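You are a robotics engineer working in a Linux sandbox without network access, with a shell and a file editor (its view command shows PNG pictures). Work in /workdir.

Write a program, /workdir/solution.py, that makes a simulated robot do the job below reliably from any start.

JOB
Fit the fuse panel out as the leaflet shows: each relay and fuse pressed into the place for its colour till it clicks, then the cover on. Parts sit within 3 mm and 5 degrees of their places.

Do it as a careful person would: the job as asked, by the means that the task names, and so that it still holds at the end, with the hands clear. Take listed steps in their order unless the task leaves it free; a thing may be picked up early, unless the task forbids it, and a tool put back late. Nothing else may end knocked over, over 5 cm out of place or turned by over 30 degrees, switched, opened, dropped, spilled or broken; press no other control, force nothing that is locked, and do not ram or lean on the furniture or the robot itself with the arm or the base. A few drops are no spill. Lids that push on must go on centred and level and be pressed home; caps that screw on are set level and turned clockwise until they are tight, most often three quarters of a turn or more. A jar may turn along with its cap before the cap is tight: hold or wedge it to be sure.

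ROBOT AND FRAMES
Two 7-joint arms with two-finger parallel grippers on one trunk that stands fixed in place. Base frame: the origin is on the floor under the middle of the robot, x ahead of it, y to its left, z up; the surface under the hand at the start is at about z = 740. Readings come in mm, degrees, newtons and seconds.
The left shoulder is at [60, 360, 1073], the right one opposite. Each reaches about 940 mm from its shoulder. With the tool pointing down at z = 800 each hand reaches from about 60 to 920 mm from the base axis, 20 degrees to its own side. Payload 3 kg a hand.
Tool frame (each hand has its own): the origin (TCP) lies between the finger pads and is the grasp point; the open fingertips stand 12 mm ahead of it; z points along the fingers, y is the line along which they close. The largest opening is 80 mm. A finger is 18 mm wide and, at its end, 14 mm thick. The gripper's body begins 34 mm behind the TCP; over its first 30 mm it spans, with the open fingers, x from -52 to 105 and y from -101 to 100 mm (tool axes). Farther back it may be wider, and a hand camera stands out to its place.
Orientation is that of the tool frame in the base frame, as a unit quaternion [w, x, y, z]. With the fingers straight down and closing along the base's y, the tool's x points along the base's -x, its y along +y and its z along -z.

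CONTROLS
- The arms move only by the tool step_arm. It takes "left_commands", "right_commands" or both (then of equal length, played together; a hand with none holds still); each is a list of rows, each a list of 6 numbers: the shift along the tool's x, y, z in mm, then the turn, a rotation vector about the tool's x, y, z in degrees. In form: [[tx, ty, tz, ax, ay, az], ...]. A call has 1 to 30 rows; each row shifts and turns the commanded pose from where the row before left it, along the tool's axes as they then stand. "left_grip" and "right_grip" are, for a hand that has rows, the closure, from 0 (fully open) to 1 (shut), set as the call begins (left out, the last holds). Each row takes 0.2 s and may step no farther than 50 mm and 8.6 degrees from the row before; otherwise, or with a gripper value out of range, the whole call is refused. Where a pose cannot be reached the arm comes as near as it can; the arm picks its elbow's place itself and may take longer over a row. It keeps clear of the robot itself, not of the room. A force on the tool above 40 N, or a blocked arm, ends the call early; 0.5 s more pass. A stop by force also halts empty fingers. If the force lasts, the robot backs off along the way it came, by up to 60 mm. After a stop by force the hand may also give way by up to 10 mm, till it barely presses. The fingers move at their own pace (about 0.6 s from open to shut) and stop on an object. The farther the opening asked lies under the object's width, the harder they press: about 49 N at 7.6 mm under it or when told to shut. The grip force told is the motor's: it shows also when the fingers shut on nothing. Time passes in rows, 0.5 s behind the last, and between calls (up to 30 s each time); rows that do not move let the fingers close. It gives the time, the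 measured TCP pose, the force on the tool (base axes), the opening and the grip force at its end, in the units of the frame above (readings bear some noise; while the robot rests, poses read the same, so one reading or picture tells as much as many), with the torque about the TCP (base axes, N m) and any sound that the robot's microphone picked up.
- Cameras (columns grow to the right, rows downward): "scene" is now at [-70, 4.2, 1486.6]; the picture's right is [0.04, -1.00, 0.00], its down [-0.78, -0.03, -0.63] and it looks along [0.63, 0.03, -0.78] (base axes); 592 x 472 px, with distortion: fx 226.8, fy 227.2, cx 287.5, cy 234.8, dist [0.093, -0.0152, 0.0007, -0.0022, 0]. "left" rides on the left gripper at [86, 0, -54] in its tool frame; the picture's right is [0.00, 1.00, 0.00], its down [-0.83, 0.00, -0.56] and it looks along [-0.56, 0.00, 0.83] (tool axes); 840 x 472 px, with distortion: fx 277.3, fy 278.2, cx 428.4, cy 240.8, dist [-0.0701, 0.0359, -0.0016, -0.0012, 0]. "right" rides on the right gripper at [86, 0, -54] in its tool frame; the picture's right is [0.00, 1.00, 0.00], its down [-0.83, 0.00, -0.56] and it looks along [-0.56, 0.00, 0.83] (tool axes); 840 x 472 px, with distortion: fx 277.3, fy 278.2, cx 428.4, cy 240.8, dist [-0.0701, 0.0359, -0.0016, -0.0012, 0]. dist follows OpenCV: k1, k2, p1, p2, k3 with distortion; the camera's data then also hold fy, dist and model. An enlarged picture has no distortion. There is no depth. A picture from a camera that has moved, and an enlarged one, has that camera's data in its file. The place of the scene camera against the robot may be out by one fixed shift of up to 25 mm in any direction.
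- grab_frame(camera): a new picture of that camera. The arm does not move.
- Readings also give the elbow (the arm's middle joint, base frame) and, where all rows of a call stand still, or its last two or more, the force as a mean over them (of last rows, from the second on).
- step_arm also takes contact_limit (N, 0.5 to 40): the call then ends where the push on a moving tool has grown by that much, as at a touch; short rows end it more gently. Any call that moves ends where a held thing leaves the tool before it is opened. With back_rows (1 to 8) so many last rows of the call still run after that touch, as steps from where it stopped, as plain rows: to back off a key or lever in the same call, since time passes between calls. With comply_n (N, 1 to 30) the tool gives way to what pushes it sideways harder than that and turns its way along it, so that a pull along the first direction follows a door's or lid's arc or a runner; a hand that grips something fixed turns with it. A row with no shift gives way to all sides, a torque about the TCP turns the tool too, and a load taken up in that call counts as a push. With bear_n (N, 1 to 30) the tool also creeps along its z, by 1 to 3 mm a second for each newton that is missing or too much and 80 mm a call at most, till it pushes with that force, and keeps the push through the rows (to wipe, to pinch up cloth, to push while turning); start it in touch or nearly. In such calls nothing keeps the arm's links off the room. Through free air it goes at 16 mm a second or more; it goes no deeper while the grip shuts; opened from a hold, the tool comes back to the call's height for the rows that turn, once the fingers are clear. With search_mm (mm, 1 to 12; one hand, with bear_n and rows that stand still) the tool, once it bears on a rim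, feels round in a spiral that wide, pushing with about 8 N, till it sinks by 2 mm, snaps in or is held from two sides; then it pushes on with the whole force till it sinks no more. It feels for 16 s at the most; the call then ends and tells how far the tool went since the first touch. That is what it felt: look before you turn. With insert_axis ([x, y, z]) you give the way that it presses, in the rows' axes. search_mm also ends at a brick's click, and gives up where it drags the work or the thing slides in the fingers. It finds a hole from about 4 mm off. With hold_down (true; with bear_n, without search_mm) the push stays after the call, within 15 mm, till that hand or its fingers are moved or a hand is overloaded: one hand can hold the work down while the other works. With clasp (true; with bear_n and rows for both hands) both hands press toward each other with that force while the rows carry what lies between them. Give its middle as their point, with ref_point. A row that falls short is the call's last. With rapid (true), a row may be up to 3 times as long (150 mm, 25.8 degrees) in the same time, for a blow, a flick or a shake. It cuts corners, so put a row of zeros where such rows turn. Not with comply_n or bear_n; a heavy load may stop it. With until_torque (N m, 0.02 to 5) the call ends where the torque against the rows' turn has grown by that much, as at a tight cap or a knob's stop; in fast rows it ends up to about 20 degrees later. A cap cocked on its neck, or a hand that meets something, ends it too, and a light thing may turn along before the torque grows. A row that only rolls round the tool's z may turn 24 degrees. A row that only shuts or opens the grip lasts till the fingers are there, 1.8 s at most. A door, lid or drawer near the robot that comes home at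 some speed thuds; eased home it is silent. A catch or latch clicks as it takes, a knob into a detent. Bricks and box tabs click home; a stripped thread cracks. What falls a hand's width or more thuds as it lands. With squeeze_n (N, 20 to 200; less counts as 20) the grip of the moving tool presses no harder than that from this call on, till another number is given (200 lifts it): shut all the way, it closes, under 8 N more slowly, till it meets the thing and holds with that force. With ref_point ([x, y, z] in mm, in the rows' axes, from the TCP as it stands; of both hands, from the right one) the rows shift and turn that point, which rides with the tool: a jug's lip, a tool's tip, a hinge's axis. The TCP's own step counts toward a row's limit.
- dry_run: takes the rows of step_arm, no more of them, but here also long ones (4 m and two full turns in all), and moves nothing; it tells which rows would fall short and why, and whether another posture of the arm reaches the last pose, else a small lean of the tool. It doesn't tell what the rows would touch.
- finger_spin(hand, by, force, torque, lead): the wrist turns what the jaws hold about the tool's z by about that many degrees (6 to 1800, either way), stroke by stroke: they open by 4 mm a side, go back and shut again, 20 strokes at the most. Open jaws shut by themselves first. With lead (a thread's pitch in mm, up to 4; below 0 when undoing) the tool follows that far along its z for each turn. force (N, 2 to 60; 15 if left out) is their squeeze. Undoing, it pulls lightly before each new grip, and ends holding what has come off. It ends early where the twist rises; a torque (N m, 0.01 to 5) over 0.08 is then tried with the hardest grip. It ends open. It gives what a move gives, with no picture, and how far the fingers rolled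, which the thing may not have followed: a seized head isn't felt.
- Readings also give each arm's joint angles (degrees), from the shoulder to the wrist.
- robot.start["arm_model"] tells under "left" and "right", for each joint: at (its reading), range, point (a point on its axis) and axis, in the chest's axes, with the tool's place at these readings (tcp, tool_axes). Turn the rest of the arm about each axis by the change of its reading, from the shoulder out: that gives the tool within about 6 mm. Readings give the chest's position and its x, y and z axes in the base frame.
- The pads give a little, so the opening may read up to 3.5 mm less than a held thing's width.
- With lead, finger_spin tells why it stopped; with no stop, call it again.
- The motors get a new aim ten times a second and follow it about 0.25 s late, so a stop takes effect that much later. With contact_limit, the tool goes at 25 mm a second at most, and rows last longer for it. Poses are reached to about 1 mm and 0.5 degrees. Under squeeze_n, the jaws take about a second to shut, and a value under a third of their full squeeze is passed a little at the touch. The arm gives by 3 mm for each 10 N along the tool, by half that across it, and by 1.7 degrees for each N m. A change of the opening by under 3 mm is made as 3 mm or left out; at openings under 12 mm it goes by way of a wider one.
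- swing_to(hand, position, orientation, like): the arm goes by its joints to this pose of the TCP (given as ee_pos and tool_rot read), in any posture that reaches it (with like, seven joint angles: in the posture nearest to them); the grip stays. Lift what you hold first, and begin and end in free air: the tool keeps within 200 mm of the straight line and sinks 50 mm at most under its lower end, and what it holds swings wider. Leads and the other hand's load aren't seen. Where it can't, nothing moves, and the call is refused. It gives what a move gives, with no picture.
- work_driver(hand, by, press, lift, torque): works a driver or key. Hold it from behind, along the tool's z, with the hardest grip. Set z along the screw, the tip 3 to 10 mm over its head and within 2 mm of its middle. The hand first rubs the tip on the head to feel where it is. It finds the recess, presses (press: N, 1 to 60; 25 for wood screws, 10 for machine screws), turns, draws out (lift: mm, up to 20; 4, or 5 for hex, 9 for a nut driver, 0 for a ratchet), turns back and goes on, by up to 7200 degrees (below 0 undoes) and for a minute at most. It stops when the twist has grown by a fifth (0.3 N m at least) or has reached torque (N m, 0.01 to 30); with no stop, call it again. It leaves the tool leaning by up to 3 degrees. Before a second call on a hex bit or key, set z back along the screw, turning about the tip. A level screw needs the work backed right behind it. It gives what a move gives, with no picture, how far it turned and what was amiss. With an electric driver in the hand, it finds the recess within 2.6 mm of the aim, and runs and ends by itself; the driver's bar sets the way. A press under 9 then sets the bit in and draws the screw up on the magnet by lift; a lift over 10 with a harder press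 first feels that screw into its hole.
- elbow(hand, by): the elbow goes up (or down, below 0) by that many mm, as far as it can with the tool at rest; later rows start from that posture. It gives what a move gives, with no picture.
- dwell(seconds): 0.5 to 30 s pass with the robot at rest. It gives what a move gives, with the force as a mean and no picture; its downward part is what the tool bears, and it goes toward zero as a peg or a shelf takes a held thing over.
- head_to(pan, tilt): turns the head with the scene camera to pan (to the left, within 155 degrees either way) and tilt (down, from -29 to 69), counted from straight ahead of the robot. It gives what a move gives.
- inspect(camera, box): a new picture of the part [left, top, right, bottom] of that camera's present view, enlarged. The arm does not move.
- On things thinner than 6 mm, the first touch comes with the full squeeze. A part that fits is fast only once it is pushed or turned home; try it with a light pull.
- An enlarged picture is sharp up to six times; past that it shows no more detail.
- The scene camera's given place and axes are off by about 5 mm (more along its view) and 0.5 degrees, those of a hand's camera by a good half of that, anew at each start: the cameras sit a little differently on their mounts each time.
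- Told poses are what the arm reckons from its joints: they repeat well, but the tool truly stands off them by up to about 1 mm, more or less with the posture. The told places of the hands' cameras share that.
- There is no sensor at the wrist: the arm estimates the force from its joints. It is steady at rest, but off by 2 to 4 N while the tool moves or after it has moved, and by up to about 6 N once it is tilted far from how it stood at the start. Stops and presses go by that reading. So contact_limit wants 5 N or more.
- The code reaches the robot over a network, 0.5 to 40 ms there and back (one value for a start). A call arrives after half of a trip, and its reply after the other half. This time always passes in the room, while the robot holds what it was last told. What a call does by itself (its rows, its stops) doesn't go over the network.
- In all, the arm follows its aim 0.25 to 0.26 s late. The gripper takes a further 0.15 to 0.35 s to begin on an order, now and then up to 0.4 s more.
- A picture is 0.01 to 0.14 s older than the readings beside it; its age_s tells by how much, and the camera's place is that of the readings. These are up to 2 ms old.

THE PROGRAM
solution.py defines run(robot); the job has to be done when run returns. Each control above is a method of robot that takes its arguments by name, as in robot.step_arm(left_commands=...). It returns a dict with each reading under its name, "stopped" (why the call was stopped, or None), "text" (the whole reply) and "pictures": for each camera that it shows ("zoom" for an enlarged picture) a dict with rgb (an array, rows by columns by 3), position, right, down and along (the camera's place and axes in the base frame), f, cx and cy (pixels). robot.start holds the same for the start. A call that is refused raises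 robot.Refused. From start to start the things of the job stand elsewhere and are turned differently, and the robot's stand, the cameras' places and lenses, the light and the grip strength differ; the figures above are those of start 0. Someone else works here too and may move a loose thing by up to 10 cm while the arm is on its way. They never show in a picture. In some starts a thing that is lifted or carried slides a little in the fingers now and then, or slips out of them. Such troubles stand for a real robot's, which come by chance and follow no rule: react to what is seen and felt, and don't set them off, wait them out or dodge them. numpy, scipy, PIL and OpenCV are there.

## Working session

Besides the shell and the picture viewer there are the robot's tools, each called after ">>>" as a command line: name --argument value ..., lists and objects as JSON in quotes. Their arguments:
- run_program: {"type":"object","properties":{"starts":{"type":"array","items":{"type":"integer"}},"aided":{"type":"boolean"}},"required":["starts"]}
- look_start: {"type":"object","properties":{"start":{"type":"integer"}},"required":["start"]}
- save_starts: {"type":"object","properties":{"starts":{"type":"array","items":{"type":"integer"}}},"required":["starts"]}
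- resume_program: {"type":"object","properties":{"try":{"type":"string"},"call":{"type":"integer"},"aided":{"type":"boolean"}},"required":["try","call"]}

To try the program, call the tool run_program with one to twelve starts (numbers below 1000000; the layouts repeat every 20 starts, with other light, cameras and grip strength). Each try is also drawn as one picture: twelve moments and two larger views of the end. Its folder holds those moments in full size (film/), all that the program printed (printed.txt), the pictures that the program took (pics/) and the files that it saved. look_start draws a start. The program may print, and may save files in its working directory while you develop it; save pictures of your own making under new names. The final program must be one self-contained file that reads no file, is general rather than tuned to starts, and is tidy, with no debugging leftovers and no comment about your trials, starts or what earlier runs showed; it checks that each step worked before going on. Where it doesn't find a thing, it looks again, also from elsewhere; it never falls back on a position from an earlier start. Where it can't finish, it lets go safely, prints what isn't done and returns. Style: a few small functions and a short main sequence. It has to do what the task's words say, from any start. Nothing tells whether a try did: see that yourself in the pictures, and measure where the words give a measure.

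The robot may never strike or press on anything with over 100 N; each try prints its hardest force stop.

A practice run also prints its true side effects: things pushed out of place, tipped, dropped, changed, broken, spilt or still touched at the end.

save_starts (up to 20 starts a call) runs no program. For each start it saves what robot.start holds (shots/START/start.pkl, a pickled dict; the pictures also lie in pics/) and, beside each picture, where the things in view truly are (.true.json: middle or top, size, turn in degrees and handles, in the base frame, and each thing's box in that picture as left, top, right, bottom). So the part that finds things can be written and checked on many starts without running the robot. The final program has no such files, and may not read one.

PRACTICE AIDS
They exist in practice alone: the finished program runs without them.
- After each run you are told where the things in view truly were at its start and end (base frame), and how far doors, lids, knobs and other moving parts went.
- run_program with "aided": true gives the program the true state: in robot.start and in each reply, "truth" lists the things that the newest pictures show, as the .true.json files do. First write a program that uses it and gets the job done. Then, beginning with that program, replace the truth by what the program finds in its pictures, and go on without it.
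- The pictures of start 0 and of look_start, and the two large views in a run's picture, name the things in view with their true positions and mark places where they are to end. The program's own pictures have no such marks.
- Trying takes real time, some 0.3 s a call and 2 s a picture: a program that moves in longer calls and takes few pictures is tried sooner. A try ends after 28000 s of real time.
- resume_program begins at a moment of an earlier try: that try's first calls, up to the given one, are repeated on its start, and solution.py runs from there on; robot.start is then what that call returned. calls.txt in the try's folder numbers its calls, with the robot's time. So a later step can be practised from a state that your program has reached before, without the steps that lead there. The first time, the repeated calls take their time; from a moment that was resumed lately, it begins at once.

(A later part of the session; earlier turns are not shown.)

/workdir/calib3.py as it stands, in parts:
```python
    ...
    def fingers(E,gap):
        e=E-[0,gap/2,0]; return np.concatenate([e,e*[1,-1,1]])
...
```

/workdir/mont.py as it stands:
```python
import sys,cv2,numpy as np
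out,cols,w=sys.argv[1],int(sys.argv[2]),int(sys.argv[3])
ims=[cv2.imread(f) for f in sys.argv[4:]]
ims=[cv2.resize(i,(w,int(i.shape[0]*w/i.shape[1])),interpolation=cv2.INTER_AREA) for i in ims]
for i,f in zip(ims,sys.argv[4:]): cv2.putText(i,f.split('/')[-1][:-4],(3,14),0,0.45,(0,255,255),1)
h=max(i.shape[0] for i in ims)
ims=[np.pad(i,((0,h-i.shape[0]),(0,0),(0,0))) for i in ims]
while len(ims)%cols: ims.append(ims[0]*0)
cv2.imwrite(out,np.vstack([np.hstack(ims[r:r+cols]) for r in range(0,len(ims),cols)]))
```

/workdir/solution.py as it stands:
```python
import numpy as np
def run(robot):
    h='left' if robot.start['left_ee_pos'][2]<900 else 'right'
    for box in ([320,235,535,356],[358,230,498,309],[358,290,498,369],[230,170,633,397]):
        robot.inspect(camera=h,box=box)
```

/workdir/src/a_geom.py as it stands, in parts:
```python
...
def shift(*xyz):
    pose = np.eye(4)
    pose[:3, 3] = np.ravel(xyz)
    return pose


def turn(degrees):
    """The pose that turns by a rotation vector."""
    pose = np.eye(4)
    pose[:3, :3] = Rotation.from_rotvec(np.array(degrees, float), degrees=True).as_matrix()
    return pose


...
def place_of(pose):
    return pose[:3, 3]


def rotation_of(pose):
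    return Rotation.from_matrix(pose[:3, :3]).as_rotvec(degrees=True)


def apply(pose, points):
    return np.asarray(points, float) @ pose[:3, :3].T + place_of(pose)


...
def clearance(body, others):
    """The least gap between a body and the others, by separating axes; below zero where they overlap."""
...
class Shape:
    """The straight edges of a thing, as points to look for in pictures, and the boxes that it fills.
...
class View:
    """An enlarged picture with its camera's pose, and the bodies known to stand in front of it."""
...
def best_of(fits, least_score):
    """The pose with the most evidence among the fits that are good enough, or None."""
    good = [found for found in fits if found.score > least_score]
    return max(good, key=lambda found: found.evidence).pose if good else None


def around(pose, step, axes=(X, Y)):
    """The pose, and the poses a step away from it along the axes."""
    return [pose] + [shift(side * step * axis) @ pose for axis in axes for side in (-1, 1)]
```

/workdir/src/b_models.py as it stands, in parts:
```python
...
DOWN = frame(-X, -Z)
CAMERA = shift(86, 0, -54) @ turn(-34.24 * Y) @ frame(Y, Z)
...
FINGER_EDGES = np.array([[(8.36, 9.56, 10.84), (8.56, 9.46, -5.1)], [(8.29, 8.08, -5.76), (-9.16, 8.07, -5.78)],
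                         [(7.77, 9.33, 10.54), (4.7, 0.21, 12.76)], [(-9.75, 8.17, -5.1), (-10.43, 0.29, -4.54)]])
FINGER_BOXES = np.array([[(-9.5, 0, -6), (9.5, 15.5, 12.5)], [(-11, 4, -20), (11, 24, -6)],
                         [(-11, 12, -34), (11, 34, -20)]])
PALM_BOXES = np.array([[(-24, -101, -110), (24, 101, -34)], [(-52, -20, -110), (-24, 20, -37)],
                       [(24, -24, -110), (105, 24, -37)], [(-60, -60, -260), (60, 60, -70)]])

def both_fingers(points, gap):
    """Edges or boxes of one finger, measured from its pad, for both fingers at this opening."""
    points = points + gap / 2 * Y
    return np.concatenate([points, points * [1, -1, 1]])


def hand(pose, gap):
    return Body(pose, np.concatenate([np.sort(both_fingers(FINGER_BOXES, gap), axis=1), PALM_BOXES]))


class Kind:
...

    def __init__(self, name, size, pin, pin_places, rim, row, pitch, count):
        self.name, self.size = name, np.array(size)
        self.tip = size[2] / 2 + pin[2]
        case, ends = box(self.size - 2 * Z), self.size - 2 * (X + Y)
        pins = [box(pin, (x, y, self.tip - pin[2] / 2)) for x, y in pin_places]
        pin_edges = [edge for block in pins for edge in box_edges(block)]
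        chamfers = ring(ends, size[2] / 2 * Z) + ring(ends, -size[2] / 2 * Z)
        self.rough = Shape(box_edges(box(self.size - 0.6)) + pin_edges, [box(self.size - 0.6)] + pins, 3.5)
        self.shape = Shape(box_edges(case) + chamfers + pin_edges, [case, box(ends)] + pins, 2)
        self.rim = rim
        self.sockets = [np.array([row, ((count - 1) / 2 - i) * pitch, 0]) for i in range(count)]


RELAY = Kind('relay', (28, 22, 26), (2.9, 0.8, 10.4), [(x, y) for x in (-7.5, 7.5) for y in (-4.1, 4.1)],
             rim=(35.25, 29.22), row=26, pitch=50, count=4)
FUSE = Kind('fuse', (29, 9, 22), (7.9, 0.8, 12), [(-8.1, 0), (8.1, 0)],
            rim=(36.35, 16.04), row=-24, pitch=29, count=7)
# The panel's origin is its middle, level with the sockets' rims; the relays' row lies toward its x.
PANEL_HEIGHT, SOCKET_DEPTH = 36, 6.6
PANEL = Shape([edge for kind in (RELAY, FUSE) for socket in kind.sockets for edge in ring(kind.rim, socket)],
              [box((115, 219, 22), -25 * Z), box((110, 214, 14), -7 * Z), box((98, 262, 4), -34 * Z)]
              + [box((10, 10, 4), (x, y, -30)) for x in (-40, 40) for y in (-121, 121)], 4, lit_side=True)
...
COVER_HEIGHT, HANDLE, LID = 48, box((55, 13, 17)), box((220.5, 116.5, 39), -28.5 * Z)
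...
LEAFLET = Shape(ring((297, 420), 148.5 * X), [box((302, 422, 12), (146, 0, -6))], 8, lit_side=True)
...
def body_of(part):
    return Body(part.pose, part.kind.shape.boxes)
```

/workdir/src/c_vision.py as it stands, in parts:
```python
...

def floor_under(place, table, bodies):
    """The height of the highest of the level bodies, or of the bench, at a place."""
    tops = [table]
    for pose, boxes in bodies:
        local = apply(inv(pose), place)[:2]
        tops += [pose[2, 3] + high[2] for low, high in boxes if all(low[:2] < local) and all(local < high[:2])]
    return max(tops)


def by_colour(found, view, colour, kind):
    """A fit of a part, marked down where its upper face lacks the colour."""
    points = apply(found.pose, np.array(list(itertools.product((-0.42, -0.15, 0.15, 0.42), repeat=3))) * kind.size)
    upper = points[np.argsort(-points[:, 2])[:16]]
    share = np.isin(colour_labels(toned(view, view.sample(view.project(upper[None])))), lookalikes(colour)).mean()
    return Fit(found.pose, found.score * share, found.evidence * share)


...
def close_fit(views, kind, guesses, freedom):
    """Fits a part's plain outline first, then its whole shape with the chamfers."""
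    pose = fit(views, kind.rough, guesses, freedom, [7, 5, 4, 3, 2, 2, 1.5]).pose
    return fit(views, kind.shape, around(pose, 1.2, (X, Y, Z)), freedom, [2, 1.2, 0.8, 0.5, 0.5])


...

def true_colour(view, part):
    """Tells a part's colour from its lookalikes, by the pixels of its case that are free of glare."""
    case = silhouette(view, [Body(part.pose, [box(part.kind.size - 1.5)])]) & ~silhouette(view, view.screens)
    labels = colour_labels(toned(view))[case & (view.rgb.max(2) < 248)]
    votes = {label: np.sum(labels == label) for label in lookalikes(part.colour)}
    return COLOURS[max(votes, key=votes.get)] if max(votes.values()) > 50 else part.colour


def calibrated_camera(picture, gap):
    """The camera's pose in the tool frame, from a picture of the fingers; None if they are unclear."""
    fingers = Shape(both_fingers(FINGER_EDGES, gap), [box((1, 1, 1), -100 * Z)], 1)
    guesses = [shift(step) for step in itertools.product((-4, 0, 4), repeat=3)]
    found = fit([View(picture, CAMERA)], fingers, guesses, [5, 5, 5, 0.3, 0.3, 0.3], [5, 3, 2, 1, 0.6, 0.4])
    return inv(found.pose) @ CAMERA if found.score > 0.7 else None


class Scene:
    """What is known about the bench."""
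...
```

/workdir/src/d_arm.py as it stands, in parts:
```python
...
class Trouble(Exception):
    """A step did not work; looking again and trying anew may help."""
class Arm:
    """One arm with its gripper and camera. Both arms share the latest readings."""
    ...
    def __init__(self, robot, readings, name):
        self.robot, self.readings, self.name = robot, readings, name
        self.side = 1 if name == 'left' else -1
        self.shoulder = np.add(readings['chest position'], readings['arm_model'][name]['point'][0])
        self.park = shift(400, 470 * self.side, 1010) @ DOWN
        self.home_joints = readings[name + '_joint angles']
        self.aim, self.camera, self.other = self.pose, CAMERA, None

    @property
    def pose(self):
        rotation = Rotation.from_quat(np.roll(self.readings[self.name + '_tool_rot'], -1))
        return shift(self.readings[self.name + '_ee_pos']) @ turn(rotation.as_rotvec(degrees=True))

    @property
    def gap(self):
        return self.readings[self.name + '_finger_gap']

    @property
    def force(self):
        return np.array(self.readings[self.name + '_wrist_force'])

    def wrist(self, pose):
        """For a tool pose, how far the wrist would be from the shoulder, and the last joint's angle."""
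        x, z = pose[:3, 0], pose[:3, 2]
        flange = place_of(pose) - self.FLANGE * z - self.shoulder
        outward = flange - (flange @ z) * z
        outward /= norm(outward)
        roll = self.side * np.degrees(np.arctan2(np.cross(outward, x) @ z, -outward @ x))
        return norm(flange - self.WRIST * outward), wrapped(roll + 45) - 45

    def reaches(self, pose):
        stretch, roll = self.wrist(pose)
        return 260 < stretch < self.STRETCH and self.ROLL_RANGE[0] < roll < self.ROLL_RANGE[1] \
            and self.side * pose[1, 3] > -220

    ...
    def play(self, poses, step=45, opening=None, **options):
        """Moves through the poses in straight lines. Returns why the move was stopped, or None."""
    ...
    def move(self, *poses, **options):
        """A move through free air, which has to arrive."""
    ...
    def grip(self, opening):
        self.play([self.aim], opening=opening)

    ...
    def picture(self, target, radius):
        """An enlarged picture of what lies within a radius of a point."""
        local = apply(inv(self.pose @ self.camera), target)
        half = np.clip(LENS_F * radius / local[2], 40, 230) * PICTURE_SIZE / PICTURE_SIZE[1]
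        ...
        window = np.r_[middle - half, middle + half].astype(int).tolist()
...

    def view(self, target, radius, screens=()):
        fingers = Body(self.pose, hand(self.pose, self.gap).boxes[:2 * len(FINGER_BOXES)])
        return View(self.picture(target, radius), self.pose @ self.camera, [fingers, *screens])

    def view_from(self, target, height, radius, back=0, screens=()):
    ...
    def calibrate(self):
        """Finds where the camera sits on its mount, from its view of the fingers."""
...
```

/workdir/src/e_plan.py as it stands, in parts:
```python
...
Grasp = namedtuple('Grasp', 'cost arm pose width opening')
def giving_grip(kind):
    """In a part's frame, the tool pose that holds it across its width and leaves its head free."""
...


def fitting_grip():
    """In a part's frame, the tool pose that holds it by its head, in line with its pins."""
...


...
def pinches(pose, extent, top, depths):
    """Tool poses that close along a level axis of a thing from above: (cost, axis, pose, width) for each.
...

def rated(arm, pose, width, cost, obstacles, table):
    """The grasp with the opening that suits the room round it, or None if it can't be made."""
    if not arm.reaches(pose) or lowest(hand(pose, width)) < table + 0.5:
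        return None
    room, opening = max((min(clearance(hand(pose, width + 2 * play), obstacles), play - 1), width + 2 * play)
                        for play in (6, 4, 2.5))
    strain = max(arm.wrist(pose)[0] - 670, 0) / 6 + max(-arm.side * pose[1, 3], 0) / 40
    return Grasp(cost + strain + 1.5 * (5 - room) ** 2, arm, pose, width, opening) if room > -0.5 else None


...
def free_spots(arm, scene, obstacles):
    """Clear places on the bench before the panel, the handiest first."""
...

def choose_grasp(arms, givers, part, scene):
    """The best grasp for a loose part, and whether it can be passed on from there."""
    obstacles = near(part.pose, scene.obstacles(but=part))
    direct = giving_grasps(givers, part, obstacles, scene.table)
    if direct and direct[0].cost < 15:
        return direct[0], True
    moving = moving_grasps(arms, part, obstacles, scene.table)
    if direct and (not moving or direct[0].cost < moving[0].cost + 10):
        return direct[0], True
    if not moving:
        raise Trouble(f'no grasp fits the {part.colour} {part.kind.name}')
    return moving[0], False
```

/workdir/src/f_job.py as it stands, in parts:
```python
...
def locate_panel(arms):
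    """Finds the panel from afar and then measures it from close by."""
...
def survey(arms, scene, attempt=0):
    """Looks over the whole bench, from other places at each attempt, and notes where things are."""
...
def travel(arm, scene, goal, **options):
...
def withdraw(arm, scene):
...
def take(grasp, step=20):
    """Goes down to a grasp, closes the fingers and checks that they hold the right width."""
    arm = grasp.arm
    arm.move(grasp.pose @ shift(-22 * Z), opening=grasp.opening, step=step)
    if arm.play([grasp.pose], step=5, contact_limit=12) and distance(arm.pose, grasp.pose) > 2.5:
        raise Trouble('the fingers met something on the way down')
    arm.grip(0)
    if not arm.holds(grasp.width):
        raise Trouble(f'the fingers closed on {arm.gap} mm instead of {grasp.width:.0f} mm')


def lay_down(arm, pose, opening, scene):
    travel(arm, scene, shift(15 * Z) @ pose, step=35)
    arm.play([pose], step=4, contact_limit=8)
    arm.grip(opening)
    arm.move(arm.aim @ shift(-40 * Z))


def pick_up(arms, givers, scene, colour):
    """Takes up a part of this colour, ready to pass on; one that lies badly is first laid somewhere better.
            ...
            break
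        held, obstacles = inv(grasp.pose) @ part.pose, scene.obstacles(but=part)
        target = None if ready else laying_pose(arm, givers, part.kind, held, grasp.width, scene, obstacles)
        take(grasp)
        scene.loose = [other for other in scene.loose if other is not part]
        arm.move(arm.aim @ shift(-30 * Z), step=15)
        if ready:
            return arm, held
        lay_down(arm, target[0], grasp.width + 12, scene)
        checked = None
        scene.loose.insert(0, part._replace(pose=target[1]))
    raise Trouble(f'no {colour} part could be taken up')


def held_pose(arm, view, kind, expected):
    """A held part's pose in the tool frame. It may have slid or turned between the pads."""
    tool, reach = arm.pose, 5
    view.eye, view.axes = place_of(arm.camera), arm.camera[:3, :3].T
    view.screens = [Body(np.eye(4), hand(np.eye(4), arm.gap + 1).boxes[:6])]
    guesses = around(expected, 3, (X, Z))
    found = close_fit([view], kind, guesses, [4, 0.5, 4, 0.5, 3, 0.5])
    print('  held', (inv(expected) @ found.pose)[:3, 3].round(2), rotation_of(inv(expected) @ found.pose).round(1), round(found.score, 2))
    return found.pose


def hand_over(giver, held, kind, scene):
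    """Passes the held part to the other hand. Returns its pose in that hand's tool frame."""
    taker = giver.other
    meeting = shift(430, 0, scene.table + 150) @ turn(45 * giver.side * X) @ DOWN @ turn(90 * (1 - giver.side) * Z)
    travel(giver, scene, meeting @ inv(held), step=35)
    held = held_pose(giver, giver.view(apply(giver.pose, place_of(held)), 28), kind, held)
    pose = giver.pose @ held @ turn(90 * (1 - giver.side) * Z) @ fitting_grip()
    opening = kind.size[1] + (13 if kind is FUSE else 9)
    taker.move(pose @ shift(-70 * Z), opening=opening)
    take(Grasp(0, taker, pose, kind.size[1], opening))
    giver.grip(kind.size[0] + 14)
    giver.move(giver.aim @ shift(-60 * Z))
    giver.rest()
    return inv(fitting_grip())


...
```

```bash
cd /workdir && python - <<'E'
import re
def sub(f,a,b):
    s=open(f).read(); assert s.count(a)==1,(f,a,s.count(a)); open(f,'w').write(s.replace(a,b))
sub('src/b_models.py',"PANEL_HEIGHT, SOCKET_DEPTH = 36, 6.6","PANEL_HEIGHT, SOCKET_DEPTH, LEDGE_DEPTH = 36, 6, 14")
sub('src/b_models.py','''def hand(pose, gap):
    return Body(pose, np.concatenate([np.sort(both_fingers(FINGER_BOXES, gap), axis=1), PALM_BOXES]))
''','''def fingers(pose, gap):
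    return Body(pose, np.sort(both_fingers(FINGER_BOXES, gap), axis=1))


def hand(pose, gap):
    return Body(pose, np.concatenate([fingers(pose, gap).boxes, PALM_BOXES]))
''')
sub('src/b_models.py',"def __init__(self, name, size, pin, pin_places, rim, row, pitch, count):","def __init__(self, name, size, chamfer, pin, pin_places, rim, row, pitch, count):")
sub('src/b_models.py',"box(self.size - 2 * Z), self.size - 2 * (X + Y)","box(self.size - 2 * chamfer * Z), self.size - 2 * chamfer * (X + Y)")
sub('src/b_models.py',"(28, 22, 26), (2.9","(28, 22, 26), 1, (2.9")
sub('src/b_models.py',"(29, 9, 22), (7.9","(29, 9, 22), 0.7, (7.9")
s=open('src/c_vision.py').read()
a=s.index('def floor_under'); b=s.index('def by_colour'); s=s[:a]+s[b:]
s=s.replace("""    fingers = Shape(both_fingers(FINGER_EDGES, gap), [box((1, 1, 1), -100 * Z)], 1)""","""    pads = Shape(both_fingers(FINGER_EDGES, gap), [box((1, 1, 1), -100 * Z)], 1)""").replace("CAMERA)], fingers, guesses","CAMERA)], pads, guesses")
s=s.replace('''def true_colour(''','''def fit_held(views, kind, expected):
    """A held part's pose from views in the tool frame, or None. It may have slid or turned between the pads."""
    guesses = [shift(x, 0, z) @ turn(swing * Y) @ expected
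               for x, z in itertools.product((-5, 0, 5), repeat=2) for swing in (-20, -10, 0, 10, 20)]
    return best_of([close_fit(views, kind, guesses, [4, 0.7, 4, 0.7, 6, 0.7])], 0.4)


def true_colour(''')
open('src/c_vision.py','w').write(s)
sub('src/d_arm.py',"self.aim, self.camera, self.other = self.pose, CAMERA, None","self.aim, self.camera = self.pose, CAMERA\n        self.other = None\n        self.haven = None  # where the hand may set down what it holds")
sub('src/d_arm.py','''    def wrist(self, pose):''','''    @property
    def clicked(self):
        return 'snap' in self.readings['text'] or 'click' in self.readings['text']

    def wrist(self, pose):''')
sub('src/d_arm.py','''        fingers = Body(self.pose, hand(self.pose, self.gap).boxes[:2 * len(FINGER_BOXES)])
        return View(self.picture(target, radius), self.pose @ self.camera, [fingers, *screens])
''','''        return View(self.picture(target, radius), self.pose @ self.camera, [fingers(self.pose, self.gap), *screens])

    def own_view(self, target, radius):
        """A view in the tool frame, of a point given in it."""
        return View(self.picture(apply(self.pose, target), radius), self.camera, [fingers(np.eye(4), self.gap + 1)])
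''')
sub('src/e_plan.py','''def choose_grasp(''','''def cover_grasp(arms, scene):
    """The best grasp on the cover's handle, and the cover's seat for the way round that suits it."""
    obstacles, options = [*scene.obstacles(but=scene.cover), Body(scene.cover, [LID])], []
    for cost, axis, tool, width in pinches(scene.cover, HANDLE, scene.cover[2, 3] + HANDLE[1, 2], (15.5,)):
        for arm, yaw in itertools.product(arms, (90, -90)):
            seat = scene.panel @ shift((COVER_HEIGHT - LEDGE_DEPTH) * Z) @ turn(yaw * Z)
            last = seat @ inv(scene.cover) @ tool
            if arm.reaches(last) and clearance(hand(last, width), [Body(scene.leaflet, LEAFLET.boxes)]) > 5:
                extra = 6 * (axis == 0) + strain(arm, last) + abs(arm.wrist(last)[1] - arm.wrist(tool)[1]) / 90
                options.append((rated(arm, tool, width + 1, cost + extra, obstacles, scene.table), seat))
    options = [option for option in options if option[0]]
    if not options:
        raise Trouble('no grasp fits the cover')
    return min(options, key=lambda option: option[0].cost)


def choose_grasp(''')
sub('src/e_plan.py','''    strain = max(arm.wrist(pose)[0] - 670, 0) / 6 + max(-arm.side * pose[1, 3], 0) / 40
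    return Grasp(cost + strain + 1.5''','''    return Grasp(cost + strain(arm, pose) + 1.5''')
sub('src/e_plan.py','''def rated(''','''def strain(arm, pose):
    """A cost for stretching far or reaching across."""
    return max(arm.wrist(pose)[0] - 670, 0) / 6 + max(-arm.side * pose[1, 3], 0) / 40


def rated(''')
s=open('src/f_job.py').read()
s=s[:s.index('def held_pose')]
s=s.replace('''        raise Trouble(f'the fingers closed on {arm.gap} mm instead of {grasp.width:.0f} mm')
''','''        raise Trouble(f'the fingers closed on {arm.gap} mm instead of {grasp.width:.0f} mm')
    arm.haven = grasp.pose
''')
s=s.replace('''def lay_down(arm, pose, opening, scene):
    travel(arm, scene, shift(15 * Z) @ pose, step=35)
    arm.play([pose], step=4, contact_limit=8)
    arm.grip(opening)
    arm.move(arm.aim @ shift(-40 * Z))
''','''def release(arm, play=12):
    """Opens the fingers and draws them back."""
    arm.grip(min(arm.gap + 1 + play, 80))
    arm.haven = None
    arm.move(arm.aim @ shift(-50 * Z))


def lay_down(arm, pose, scene):
    travel(arm, scene, shift(15 * Z) @ pose, step=35)
    arm.play([pose], step=4, contact_limit=8)
    release(arm)
''').replace("lay_down(arm, target[0], grasp.width + 12, scene)","lay_down(arm, target[0], scene)")
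s+='''def held_pose(views, kind, expected):
    held = fit_held(views, kind, expected)
    if held is None:
        raise Trouble(f'the {kind.name} is not in the fingers as it should be')
    return held


def hand_over(giver, held, kind, scene):
    """Passes the held part to the other hand, which takes it by its head."""
    taker, way_round = giver.other, turn(90 * (1 - giver.side) * Z)
    meeting = shift(430, 0, scene.table + 150) @ turn(45 * giver.side * X) @ DOWN
    travel(giver, scene, meeting @ way_round @ inv(held), step=35)
    held = held_pose([giver.own_view(place_of(held), 28)], kind, held)
    pose, opening = giver.pose @ held @ way_round @ fitting_grip(), kind.size[1] + (13 if kind is FUSE else 9)
    if clearance(hand(pose, opening), [hand(giver.pose, giver.gap)]) < 0:
        raise Trouble(f'the {kind.name} has slid too far to be passed on')
    taker.move(pose @ shift(-70 * Z), opening=opening)
    take(Grasp(0, taker, pose, kind.size[1], opening))
    spot = next(free_spots(taker, scene, scene.obstacles()), place_of(giver.haven))
    taker.haven = shift(spot + kind.tip * Z) @ DOWN @ fitting_grip()
    release(giver, 14)
    giver.rest()


# ---------------------------------------------------------------- pressing things home

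STIFFNESS, PUSH, SIDE_PUSH = 2.3, 36, 10
WIGGLES = [side * axis for axis in (X, Y, X) for side in (1, -1) for _ in range(3)]


def line_up(arm, goal, height):
    """Brings the tool down to a height over the goal in small steps, each making up for the last one's miss."""
    for above in (height + 5, height + 2.5, height):
        arm.play([arm.aim @ inv(arm.pose) @ shift(above * Z) @ goal])


def press_home(arm, foot, seat, mouth):
    """Pushes the held thing down until it clicks, and tells whether it did.

    Its foot, a point in the tool frame, is steered toward the seat, and wiggled once it sinks no more. Where it
    bears hard while still more than mouth over the seat, it has missed the opening.
    """
    rest, wiggles, heights = arm.force, iter(WIGGLES), []
    while len(heights) < 50:
        force, miss = arm.force - rest, seat - apply(arm.pose, foot)
        lag, push = place_of(arm.aim) - place_of(arm.pose), max(force[2], 0)
        heights.append(-miss[2])
        stuck = push > PUSH - 7 and np.ptp(heights[-3:]) < 0.3
        wiggle = next(wiggles, None) if stuck else 0
        print('   p', (-miss).round(2), force.round(1), lag.round(1), wiggle, file=_LOG)
        if wiggle is None or heights[-1] < -2.5 or (push > 20 and heights[-1] > mouth):
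            return False
        sink, load = np.clip((PUSH - norm(arm.force)) / STIFFNESS, -1, 2.5), min(push / 12, 1)
        wanted = np.clip((miss + wiggle) * push / 2, -SIDE_PUSH, SIDE_PUSH)
        skew = (lag + force / STIFFNESS) / (abs(lag[2]) + 3)
        aside = (1 - load) * miss + load * ((wanted + force) / STIFFNESS + skew * sink)
        arm.play([shift(*aside[:2], -sink) @ arm.aim])
        if arm.clicked:
            print('   CLICK', (apply(arm.pose, foot) - seat).round(2), (arm.force - rest).round(1), len(heights), file=_LOG)
            return True
    return False


def ease_off(arm):
    """Takes the load off the arm, so that the hand stays put when its fingers open."""
    arm.play([arm.pose])


def sight_panel(arm, views, screens, scene):
    """The panel's pose as views in the tool frame show it."""
    for view in views:
        view.screens += screens
    guesses = [inv(arm.pose) @ guess for guess in around(scene.panel, 2)]
    found = best_of([fit(views, PANEL, guesses, [3, 3, 3, 0.3, 0.3, 0.7], [4, 3, 2, 1, 0.7, 0.5])], 0.5)
    return scene.panel if found is None else arm.pose @ found


def insert(arm, slot, scene):
    """Sights the held part onto its socket and presses it in."""
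    kind, held, seated = slot.kind, inv(fitting_grip()), [body_of(part) for part in scene.seated.values()]
    pins = kind.tip - kind.size[2] / 2
    for attempt in range(3):
        hover = shift((pins + SOCKET_DEPTH + 5) * Z) @ scene.seat(slot).pose @ inv(held)
        if attempt == 0:
            travel(arm, scene, hover, step=35)
        else:
            arm.move(hover, step=8)
        views = [arm.own_view(place_of(held), 25), arm.own_view(apply(held, 8 * Z), 45)]
        held = held_pose(views, kind, held)
        screens = [Body(held, kind.shape.boxes), *(Body(inv(arm.pose) @ pose, boxes) for pose, boxes in seated)]
        seat = sight_panel(arm, views, screens, scene) @ inv(scene.panel) @ scene.seat(slot).pose
        goal, foot = seat @ inv(held), kind.size[2] / 2 * Z
        print('   held', place_of(held), rotation_of(held), 'seat', place_of(seat) - place_of(scene.seat(slot).pose), file=_LOG)
        if clearance(hand(goal, kind.size[1]), scene.obstacles()) < 0:
            raise Trouble(f'the {kind.name} has slid too far to be pressed in')
        line_up(arm, goal, pins + 0.5)
        if press_home(arm, apply(held, foot), apply(seat, foot), SOCKET_DEPTH + 2.5):
            ease_off(arm)
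            release(arm, 5)
            return
    raise Trouble(f'the {slot.colour} {kind.name} did not click home')


def fit_part(arms, slot, scene):
    givers = [arm for arm in arms if arm.other.reaches(scene.seat(slot).pose @ fitting_grip())]
    giver, held = pick_up(arms, givers, scene, slot.colour)
    hand_over(giver, held, slot.kind, scene)
    insert(giver.other, slot, scene)


# ---------------------------------------------------------------- the job

def run(robot):
    readings = dict(robot.start)
    arms = [Arm(robot, readings, name) for name in ('left', 'right')]
    arms[0].other, arms[1].other = arms[::-1]
    for arm in arms:
        arm.rest()
        arm.calibrate()
    scene = Scene(locate_panel(arms))
    survey(arms, scene)
    for number, slot in enumerate(scene.slots):
        fit_part(arms, slot, scene)
        scene.seated[number] = scene.seat(slot)
        for arm in arms:
            withdraw(arm, scene)
'''
open('src/f_job.py','w').write(s)
E
cat > t_hh.py <<'E'
from S import *
for kind in (RELAY,FUSE):
  for d in ((0,0),(3,0),(-3,0),(0,3),(0,-3),(5,0),(-5,0)):
    g=shift(0,d[1],d[0])@giving_grip(kind); print(kind.name,d,[round(clearance(hand(turn(w*Z)@fitting_grip(),kind.size[1]+(13 if kind is FUSE else 9)),[hand(g,kind.size[0]-1)]),1) for w in (0,180)])
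E
python t_hh.py; ./build dev
```

```text
relay (0, 0) [np.float64(-6.0), np.float64(-6.0)]
relay (3, 0) [np.float64(-4.0), np.float64(-4.0)]
relay (-3, 0) [np.float64(-9.0), np.float64(-9.0)]
relay (0, 3) [np.float64(-6.0), np.float64(-6.0)]
relay (0, -3) [np.float64(-7.0), np.float64(-7.0)]
relay (5, 0) [np.float64(-4.0), np.float64(-4.0)]
relay (-5, 0) [np.float64(-11.0), np.float64(-11.0)]
fuse (0, 0) [np.float64(-6.0), np.float64(-6.0)]
fuse (3, 0) [np.float64(-3.0), np.float64(-3.0)]
fuse (-3, 0) [np.float64(-9.0), np.float64(-9.0)]
fuse (0, 3) [np.float64(-6.0), np.float64(-6.0)]
fuse (0, -3) [np.float64(-6.0), np.float64(-6.0)]
fuse (5, 0) [np.float64(-1.0), np.float64(-1.0)]
fuse (-5, 0) [np.float64(-11.0), np.float64(-11.0)]
1212 solution.py
```

```bash
cd /workdir && cat > t_hh.py <<'E'
from S import *
for kind in (RELAY,FUSE):
    A=hand(fitting_grip(),kind.size[1]+(13 if kind is FUSE else 9)); B=hand(giving_grip(kind),kind.size[0]-1)
    print(kind.name,[(i,j,round(float(c),1)) for i,a in enumerate(A.boxes) for j,b in enumerate(B.boxes) if (c:=clearance(Body(A.pose,[a]),[Body(B.pose,[b])]))<8])
E
python t_hh.py; grep -n "'box'" runs/004_start0/solution.py | head -3; ls runs/004_start0/pics | head -30
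```

```text
relay [(0, 0, 4.0), (0, 3, 4.0), (1, 6, 3.0), (1, 7, 6.0), (2, 7, -4.0), (6, 7, 2.0), (6, 9, -6.0)]
fuse [(0, 0, 4.5), (0, 3, 4.5), (2, 7, 2.0), (6, 7, 2.0), (6, 9, -6.0)]
000_left.json
000_left.png
000_right.json
000_right.png
000_scene.json
000_scene.png
003_zoom.json
003_zoom.png
007_zoom.json
007_zoom.png
011_zoom.json
011_zoom.png
017_zoom.json
017_zoom.png
025_zoom.json
025_zoom.png
026_zoom.json
026_zoom.png
027_zoom.json
027_zoom.png
031_zoom.json
031_zoom.png
034_zoom.json
034_zoom.png
040_zoom.json
040_zoom.png
```

```bash
cd /workdir && python mont.py v/a.png 2 700 runs/003_start0/pics/006_zoom.png runs/003_start0/pics/013_zoom.png runs/009_start0/pics/043_zoom.png runs/009_start0/film/$(ls runs/009_start0/film | sed -n 4p)
```

```text
(no output)
```

View /workdir/v/a.png

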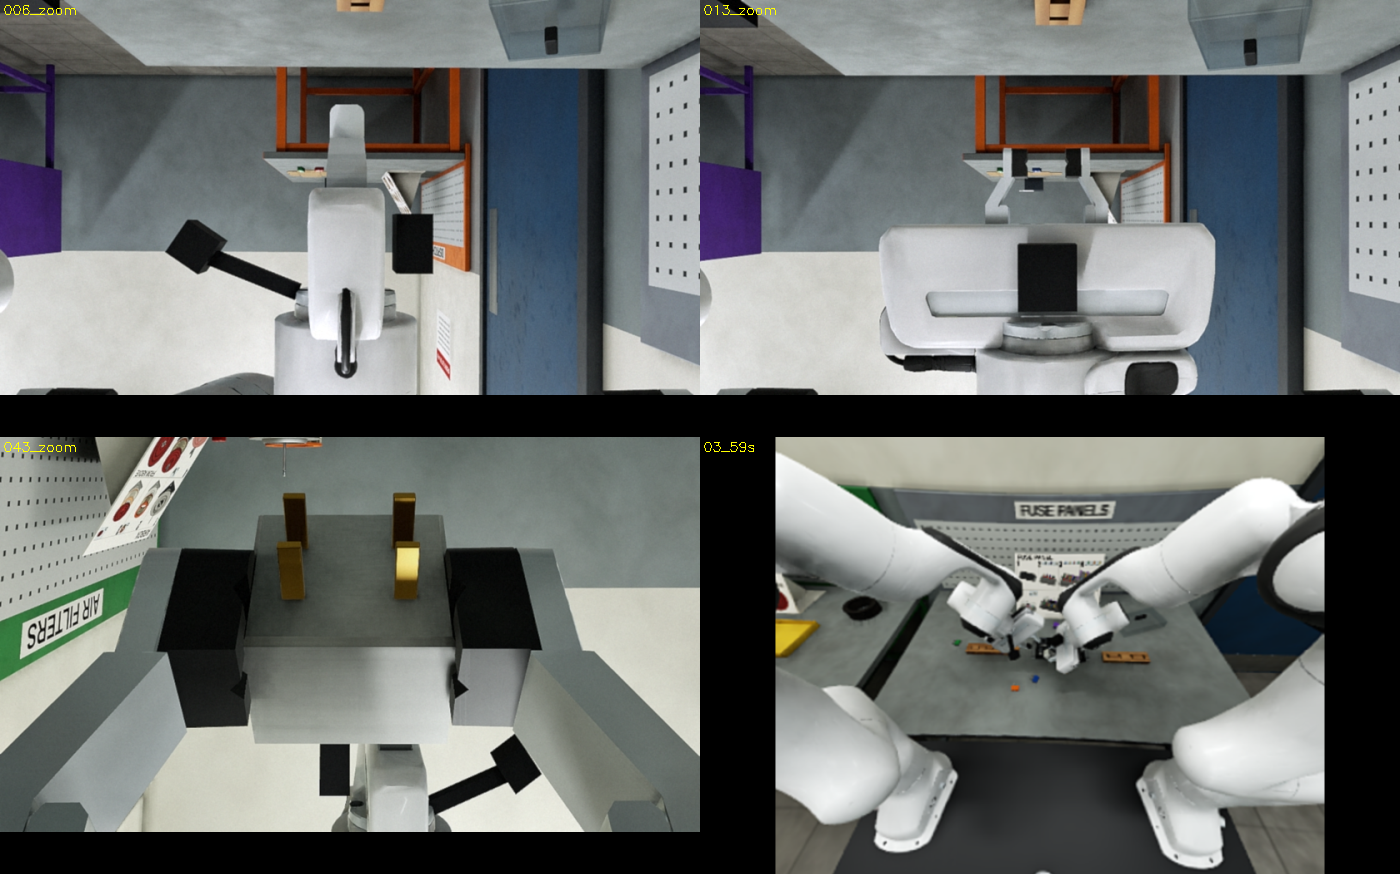

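```bash
cd /workdir && cat > ed.py <<'E'
def sub(f,a,b):
    f='/workdir/src/'+f if '/' not in f else f
    s=open(f).read(); assert s.count(a)==1,(f,a,s.count(a)); open(f,'w').write(s.replace(a,b))
E
python - <<'E'
from ed import sub
sub('b_models.py',"[(-11, 12, -34), (11, 34, -20)]","[(-11, 12, -34), (11, 30, -20)]")
sub('b_models.py',"[(-52, -20, -110), (-24, 20, -37)]","[(-52, -20, -110), (-24, 20, -45)]")
sub('b_models.py',"[(-60, -60, -260), (60, 60, -70)]","[(-60, -60, -260), (60, 60, -100)]")
sub('f_job.py','''    pose, opening = giver.pose @ held @ way_round @ fitting_grip(), kind.size[1] + (13 if kind is FUSE else 9)
    if clearance(hand(pose, opening), [hand(giver.pose, giver.gap)]) < 0:
        raise''','''    opening = kind.size[1] + (13 if kind is FUSE else 9)
    poses = [giver.pose @ held @ way_round @ fitting_grip() @ shift(-short * Z) for short in (0, 1.5, 3, 4.5)]
    pose = next((pose for pose in poses if clearance(hand(pose, opening), [hand(giver.pose, giver.gap)]) > 1), None)
    if pose is None:
        raise''')
E
python t_hh.py; ./build dev
```

```text
relay [(0, 0, 4.0), (0, 3, 4.0), (1, 6, 3.0), (6, 7, 2.0), (6, 9, 7.5)]
fuse [(0, 0, 4.5), (0, 3, 4.5), (6, 7, 2.0)]
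1214 solution.py
```

>>> run_program --starts '[0]'

```text
start 0: the program ran to its end; ended at 715 s after 550 calls; force stops 2, the hardest at 44 N; side effects: none; picture: runs/020_start0/film.png
truly, at the start (base frame, mm): fuse panel cover middle [759.0, -443.0, 768.0], turned 110.0 degrees; green blade fuse middle [605.0, 437.0, 744.0], turned 82.0 degrees; red blade fuse middle [690.0, 359.0, 744.0], turned 98.0 degrees; yellow blade fuse middle [717.0, 124.0, 744.0], turned -47.0 degrees; blue blade fuse middle [415.0, 58.0, 744.0], turned 68.0 degrees; yellow blade fuse middle [652.0, 212.0, 744.0], turned -32.0 degrees; orange blade fuse middle [373.0, 132.0, 744.0], turned 0.0 degrees; green blade fuse middle [655.0, 123.0, 744.0], turned -20.0 degrees; white plug-in relay middle [626.0, -230.0, 751.0], turned -137.0 degrees; purple plug-in relay middle [722.0, -223.0, 751.0], turned 46.0 degrees; purple plug-in relay middle [734.0, -35.0, 751.0], turned -8.0 degrees; teal plug-in relay middle [461.0, -69.0, 751.0], turned -120.0 degrees; relay strip middle [535.0, -335.0, 749.0], turned -90.0 degrees; fuse strip middle [565.0, 255.0, 749.0], turned -90.0 degrees; leaflet middle [889.0, -38.0, 873.0], turned -90.0 degrees
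truly, at the end (base frame, mm): fuse panel cover middle [759.0, -443.0, 768.0], turned 110.0 degrees; green blade fuse middle [553.0, -137.0, 775.0], turned 90.0 degrees; red blade fuse middle [553.0, 8.0, 775.0], turned 90.0 degrees; yellow blade fuse middle [553.0, -79.0, 775.0], turned 90.0 degrees; blue blade fuse middle [553.0, -50.0, 775.0], turned 90.0 degrees; yellow blade fuse middle [553.0, -21.0, 775.0], turned 90.0 degrees; orange blade fuse middle [553.0, -108.0, 775.0], turned 90.0 degrees; green blade fuse middle [553.0, 37.0, 775.0], turned 90.0 degrees; white plug-in relay middle [603.0, 25.0, 778.0], turned -90.0 degrees; purple plug-in relay middle [603.0, -25.0, 778.0], turned -90.0 degrees; purple plug-in relay middle [603.0, -75.0, 778.0], turned -90.0 degrees; teal plug-in relay middle [603.0, -125.0, 778.0], turned -90.0 degrees; relay strip middle [535.0, -335.0, 749.0], turned -90.0 degrees; fuse strip middle [565.0, 255.0, 749.0], turned -90.0 degrees
```

```bash
cd /workdir && cat > pl.py <<'E'
import sys,re,glob
# compact push log: python pl.py run [full]
for run in sys.argv[1].split(','):
  for f in sorted(glob.glob(f'/workdir/runs/{run}*/log.txt')):
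    print('==',f.split('/')[-2]); P=[]
    for l in open(f):
        l=l.rstrip()
        if l.startswith('   p '): P.append(l)
        elif l.startswith('   held') or l.startswith('   CLICK') or l.startswith('##'):
            if P:
                v=[[float(x) for x in re.findall(r'-?\d+\.?\d*',p)[:6]] for p in P]
                rim=min(v,key=lambda a:abs(a[2]-4.5))
                if len(sys.argv)>2: print('\n'.join(P))
                print('      start',v[0][:3],'at4.5',rim[:2],'F',rim[3:6],'peak',max(a[5] for a in v),'n',len(v),'low',min(a[2] for a in v))
                P=[]
            print(re.sub(r'\s+',' ',l))
E
python pl.py 020; grep -n "passed its limit" runs/020_start0/log.txt | cut -c1-200
```

```text
== 020_start0
 held [ 1.12 0.04 11.95] [-0.27 -0.09 0.11] seat [-0.04 0.33 0.3 ]
      start [-1.06, 0.22, 10.46] at4.5 [0.09, 0.37] F [-0.1, -3.5, 25.8] peak 36.8 n 24 low 2.94
 CLICK [-0.46 0.02 0.44] [-4.8 4.5 33.3] 24
 held [ 1.94 -0. 11.48] [-0.05 -0.57 0.33] seat [0.06 0.43 0.14]
      start [-0.78, 0.62, 10.31] at4.5 [0.11, -0.07] F [3.2, 0.2, 28.1] peak 37.6 n 17 low 2.56
 CLICK [-0.13 -0.17 0. ] [-9.3 4.3 33.7] 17
 held [ 2.45 -0.1 12.05] [ 0.16 -0.55 0.13] seat [0.29 0.34 0.1 ]
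      start [-0.09, -0.01, 10.9] at4.5 [-0.29, 0.04] F [-3.5, -0.2, 30.0] peak 36.7 n 16 low 1.78
 CLICK [-0.19 0.04 0.97] [-0.1 -4. 31. ] 16
 held [ 1.77 -0.05 12.43] [ 0.14 -0.51 -0.06] seat [ 0.55 0.51 -0.13]
      start [0.28, 0.22, 10.52] at4.5 [-0.07, 0.12] F [1.0, -0.3, 24.2] peak 29.9 n 11 low 3.7
 CLICK [-0.62 -0.03 0.8 ] [ 3.4 -0.9 24.5] 11
 held [-1.56 -0.07 12.38] [ 0.74 -0.84 -0.18] seat [0.66 0.31 0.08]
      start [-0.16, 0.03, 12.83] at4.5 [-0.13, -0.19] F [0.8, 1.2, 15.5] peak 31.9 n 12 low 2.65
 CLICK [ 0.38 -0.23 -0.35] [-4.9 1.6 27.6] 12
 held [-2.37 -0.08 12.7 ] [ 0.85 -0.76 -0.2 ] seat [ 0.87 0.31 -0.33]
      start [-0.28, -0.85, 12.11] at4.5 [-0.09, 0.09] F [0.1, 2.0, 16.8] peak 27.9 n 11 low 1.13
 CLICK [ 0.05 -0.21 -0.34] [ 5.6 3.2 24.3] 11
 held [-1.29 -0.05 12.74] [ 0.79 -1.19 -0.27] seat [ 1.09 0.68 -0.44]
      start [0.49, 0.11, 12.18] at4.5 [-0.27, -0.34] F [1.5, -2.7, 16.1] peak 24.2 n 11 low 1.1
 CLICK [ 0.02 -0.29 -0.4 ] [ 0.6 -3.6 27. ] 11
 held [-1.41 -0.07 12.95] [ 0.63 -0.77 -0.15] seat [ 1. 0.49 -0.21]
      start [0.45, -0.24, 12.26] at4.5 [-0.36, 0.01] F [-1.8, -2.0, 19.3] peak 34.0 n 12 low 2.87
 CLICK [ 0.65 0.11 -0.44] [-9.6 -2.6 30.2] 12
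 held [-1.4 -0.03 12.6 ] [ 0.69 -1.11 -0.33] seat [ 1.18 0.67 -0.13]
      start [-0.13, -0.31, 12.91] at4.5 [0.32, -0.11] F [-0.7, 0.6, 13.3] peak 18.1 n 9 low 2.93
 CLICK [-0.04 -0.12 -0.58] [ 3.9 -2.2 16.9] 9
 held [-1.56 -0.06 12.07] [ 0.72 -1.1 -0.22] seat [ 1.09 0.35 -0.07]
      start [0.34, 0.29, 12.18] at4.5 [0.33, -0.01] F [-0.3, -2.5, 14.6] peak 34.4 n 12 low 2.7
 CLICK [ 0.67 0.09 -1.01] [0.6 2.6 0.5] 12
 held [-1.17 0.02 13.22] [ 0.39 -0.66 -0.33] seat [ 1.33 0.48 -0.28]
      start [0.56, -0.03, 12.35] at4.5 [0.06, 0.07] F [0.1, -0.7, 16.3] peak 18.8 n 9 low 1.56
 CLICK [-0.04 0.02 -0.34] [ 3. 4.2 17.3] 9
89:62 t80 step_ left=1 -> [603.7, 24.8, 798.6] F [-4.1, 3.1, 5.5] gap 21.1 q [55, 41, -24, 106, 26, 37, 15] stopped in row 1 (left hand): the force on the tool passed its limit at 42 N (the readings a
740:505 t661 step_ right=1 -> [552.8, -108.4, 792.0] F [-2.3, 0.4, 0.8] gap 7.8 q [38, 30, -10, 125, 14, 26, 17] stopped in row 1 (right hand): the force on the tool passed its limit at 44 N (the read
```

```bash
cd /workdir && python pl.py 020 full | grep -v start | awk '/held/{n++} n==1||n==2||n==10||n==5' | cut -c1-110
```

```text
 held [ 1.12 0.04 11.95] [-0.27 -0.09 0.11] seat [-0.04 0.33 0.3 ]
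   p [-1.06  0.22 10.46] [0. 0. 0.] [ 0.8 -0.2  0.4] 0
   p [0.29 0.07 9.06] [-2.7  0.3  1.3] [ 0.5 -0.2 -0.7] 0
   p [0.74 0.07 8.36] [-3.8  0.4  5.8] [-0.3 -0.2 -2.5] 0
   p [ 0.69 -0.03  7.55] [-0.6  0.8  9.1] [-2.2 -0.3 -4.2] 0
   p [0.39 0.22 6.65] [4.7 1.5 9.1] [-3.9 -0.2 -5.8] 0
   p [0.19 0.17 6.35] [ 3.7  1.1 13.2] [-3.2  0.  -8. ] 0
   p [ 0.04 -0.28  5.65] [ 0.7  2.7 19.3] [-2.4  0.6 -9.8] 0
   p [ 0.04 -0.33  5.25] [ 0.4 -0.6 22.9] [ -2.7   3.2 -11.9] 0
   p [0.09 0.37 4.45] [-0.1 -3.5 25.8] [ -3.1   4.3 -13.6] 0
   p [0.09 0.32 3.95] [-1.4  2.7 30.4] [ -4.1   1.3 -15.6] 0
   p [-0.01  0.27  3.54] [ 2.4  4.1 31.4] [ -5.4   0.6 -16.8] 0
   p [0.04 0.22 3.45] [-1.3  5.  34.5] [ -4.6   0.8 -17.7] 0
   p [-0.06  0.27  3.44] [ 1.9  2.9 33. ] [ -5.2   1.2 -17.4] [1. 0. 0.]
   p [-0.11  0.17  3.35] [-4.2  2.6  3.7] [0. 0. 0.] 0
   p [-0.11  0.17  3.35] [-2.4  3.   8.3] [-0.9  0.5 -2.5] 0
   p [-0.16  0.27  3.35] [-0.2  0.3 12.4] [-2.   1.5 -5. ] 0
   p [-0.16  0.27  3.35] [-2.9  3.5 17.7] [-2.3  1.4 -7.5] 0
   p [-0.16  0.27  3.24] [ 0.7  0.4 20.8] [-3.6  2.5 -9.9] 0
   p [-0.11  0.22  3.24] [-3.5  3.4 26.7] [ -3.3   2.  -12.4] 0
   p [-0.26  0.32  3.14] [ 0.4  0.8 27.7] [ -4.6   2.6 -14.8] 0
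   p [-0.16  0.27  3.04] [-5.3  4.1 35.7] [ -3.6   1.7 -17.2] [1. 0. 0.]
   p [-0.21  0.17  2.94] [-11.7   7.   36.8] [ -1.3   1.3 -16.2] [1. 0. 0.]
   p [-0.21  0.17  2.94] [-8.3  2.3 32.8] [ -1.7   2.8 -15.2] [-1. -0. -0.]
   p [-0.41  0.22  2.94] [11.1 -1.8 25. ] [ -9.    2.3 -15.3] 0
 CLICK [-0.46 0.02 0.44] [-4.8 4.5 33.3] 24
 held [ 1.94 -0. 11.48] [-0.05 -0.57 0.33] seat [0.06 0.43 0.14]
   p [-0.78  0.62 10.31] [0. 0. 0.] [ 0.2 -0.3  0.7] 0
   p [0.22 0.09 9.31] [-2.   1.7  1.4] [-0.1 -0.5 -0.8] 0
   p [ 0.47 -0.07  8.8 ] [-0.3  1.2  4.8] [-0.6 -0.4 -2.8] 0
   p [ 0.67 -0.07  7.8 ] [-1.5  1.4  8.1] [-1.5 -0.1 -4.3] 0
   p [ 0.22 -0.07  6.39] [ 2.4 -0.4  9.1] [-2.8  0.5 -5.4] 0
   p [ 0.17 -0.07  6.09] [ 2.1 -0.1 12.5] [-2.7  0.5 -7.6] 0
   p [ 0.12 -0.07  5.79] [ 0.8  0.8 17.5] [-2.7  0.8 -9.8] 0
   p [0.32 0.18 5.19] [ 0.7  0.2 21.1] [ -3.5   1.4 -11.7] 0
   p [0.27 0.08 4.78] [ 4.3  1.  24. ] [ -5.    1.1 -13.8] 0
   p [ 0.11 -0.07  4.28] [ 3.2  0.2 28.1] [ -4.8   1.4 -15.8] 0
   p [-0.03 -0.12  3.28] [-0.7  1.2 32.7] [ -4.4   2.3 -17.3] 0
   p [-0.04 -0.12  3.28] [-0.9 -1.6 35.5] [ -4.6   3.7 -18.4] 0
   p [-0.04 -0.12  3.28] [-0.9 -1.7 35.4] [ -4.7   3.9 -18.3] [1. 0. 0.]
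   p [-0.03 -0.17  3.18] [-9.  -0.4 37.6] [ -0.9   4.2 -18.2] [1. 0. 0.]
   p [-0.03 -0.17  3.18] [-10.4  -2.1  35.7] [ -0.2   5.3 -17.2] [1. 0. 0.]
   p [-0.03 -0.17  3.18] [-9.4 -2.6 33.3] [ -0.2   5.5 -16.4] [-1. -0. -0.]
   p [-0.59  0.14  2.56] [12.6 -6.5 26.3] [ -7.8   5.1 -16.1] 0
 CLICK [-0.13 -0.17 0. ] [-9.3 4.3 33.7] 17
 held [-1.56 -0.07 12.38] [ 0.74 -0.84 -0.18] seat [0.66 0.31 0.08]
   p [-0.16  0.03 12.83] [0. 0. 0.] [-0.2  0.1 -0.1] 0
   p [ 0.04 -0.17 10.53] [-0.9 -1.2  0.6] [-0.2  0.3 -0.3] 0
   p [0.24 0.14 9.43] [ 0.3 -0.4  4. ] [-0.5  0.1 -1.7] 0
   p [0.14 0.18 8.23] [ 0.4 -1.1  7.7] [-0.5 -0.1 -3. ] 0
   p [0.14 0.23 7.43] [-0.9 -1.4  8.6] [-0.7 -0.8 -4.7] 0
   p [ 0.24 -0.02  5.53] [-2.4 -0.7  9.9] [-1.6 -1.6 -5.3] 0
   p [ 0.18 -0.08  5.44] [ 0.6 -0.5 12.3] [-3.4 -2.2 -7.7] 0
   p [-0.13 -0.19  4.65] [ 0.8  1.2 15.5] [-3.9 -2.5 -9.4] 0
   p [-0.18 -0.13  4.65] [-0.3 -1.4 19.4] [ -3.8  -1.9 -11.9] 0
   p [-0.38 -0.08  2.85] [-0.9 -2.6 22.2] [ -3.7  -2.5 -12.6] 0
   p [-0.37 -0.18  2.65] [-4.4 -0.9 27. ] [ -2.9  -3.6 -14.9] 0
   p [-0.32 -0.08  2.65] [-4.4 -3.5 31.9] [ -3.4  -3.5 -17.4] [1. 0. 0.]
 CLICK [ 0.38 -0.23 -0.35] [-4.9 1.6 27.6] 12
 held [-1.56 -0.06 12.07] [ 0.72 -1.1 -0.22] seat [ 1.09 0.35 -0.07]
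   p [ 0.34  0.29 12.18] [0. 0. 0.] [-0.5  0.   0.7] 0
   p [-0.46  0.39 11.08] [0.9 0.4 2.4] [-0.  -0.4 -0.7] 0
   p [ 0.54 -0.1   8.18] [0.5 2.  0.8] [-0.5 -0.2 -0.3] 0
   p [ 0.44 -0.06  7.98] [1.  0.7 5.6] [-0.8 -0.  -2.6] 0
   p [0.48 0.04 5.99] [0.9 1.6 6.1] [-1.2  0.1 -3.1] 0
   p [ 0.33 -0.06  4.99] [ 2.   0.6 10.2] [-1.5  0.7 -4.6] 0
   p [ 0.33 -0.01  4.59] [-0.3 -2.5 14.6] [-1.6  1.2 -6.7] 0
   p [ 0.37 -0.06  3.89] [ 1.5 -0.8 18.3] [-3.2  0.3 -8.5] 0
   p [ 0.37 -0.02  3.8 ] [ 1.9 -1.3 22.9] [ -4.5   0.2 -10.9] 0
   p [0.11 0.03 2.91] [ 5.9  1.2 24.6] [ -5.7  -0.4 -12.5] 0
   p [0.17 0.08 2.8 ] [ 2.7 -2.5 30.7] [ -4.4  -0.1 -14.9] 0
   p [0.27 0.03 2.7 ] [ 1.9  0.5 34.4] [ -4.9  -1.8 -16.9] [1. 0. 0.]
 CLICK [ 0.67 0.09 -1.01] [0.6 2.6 0.5] 12
```

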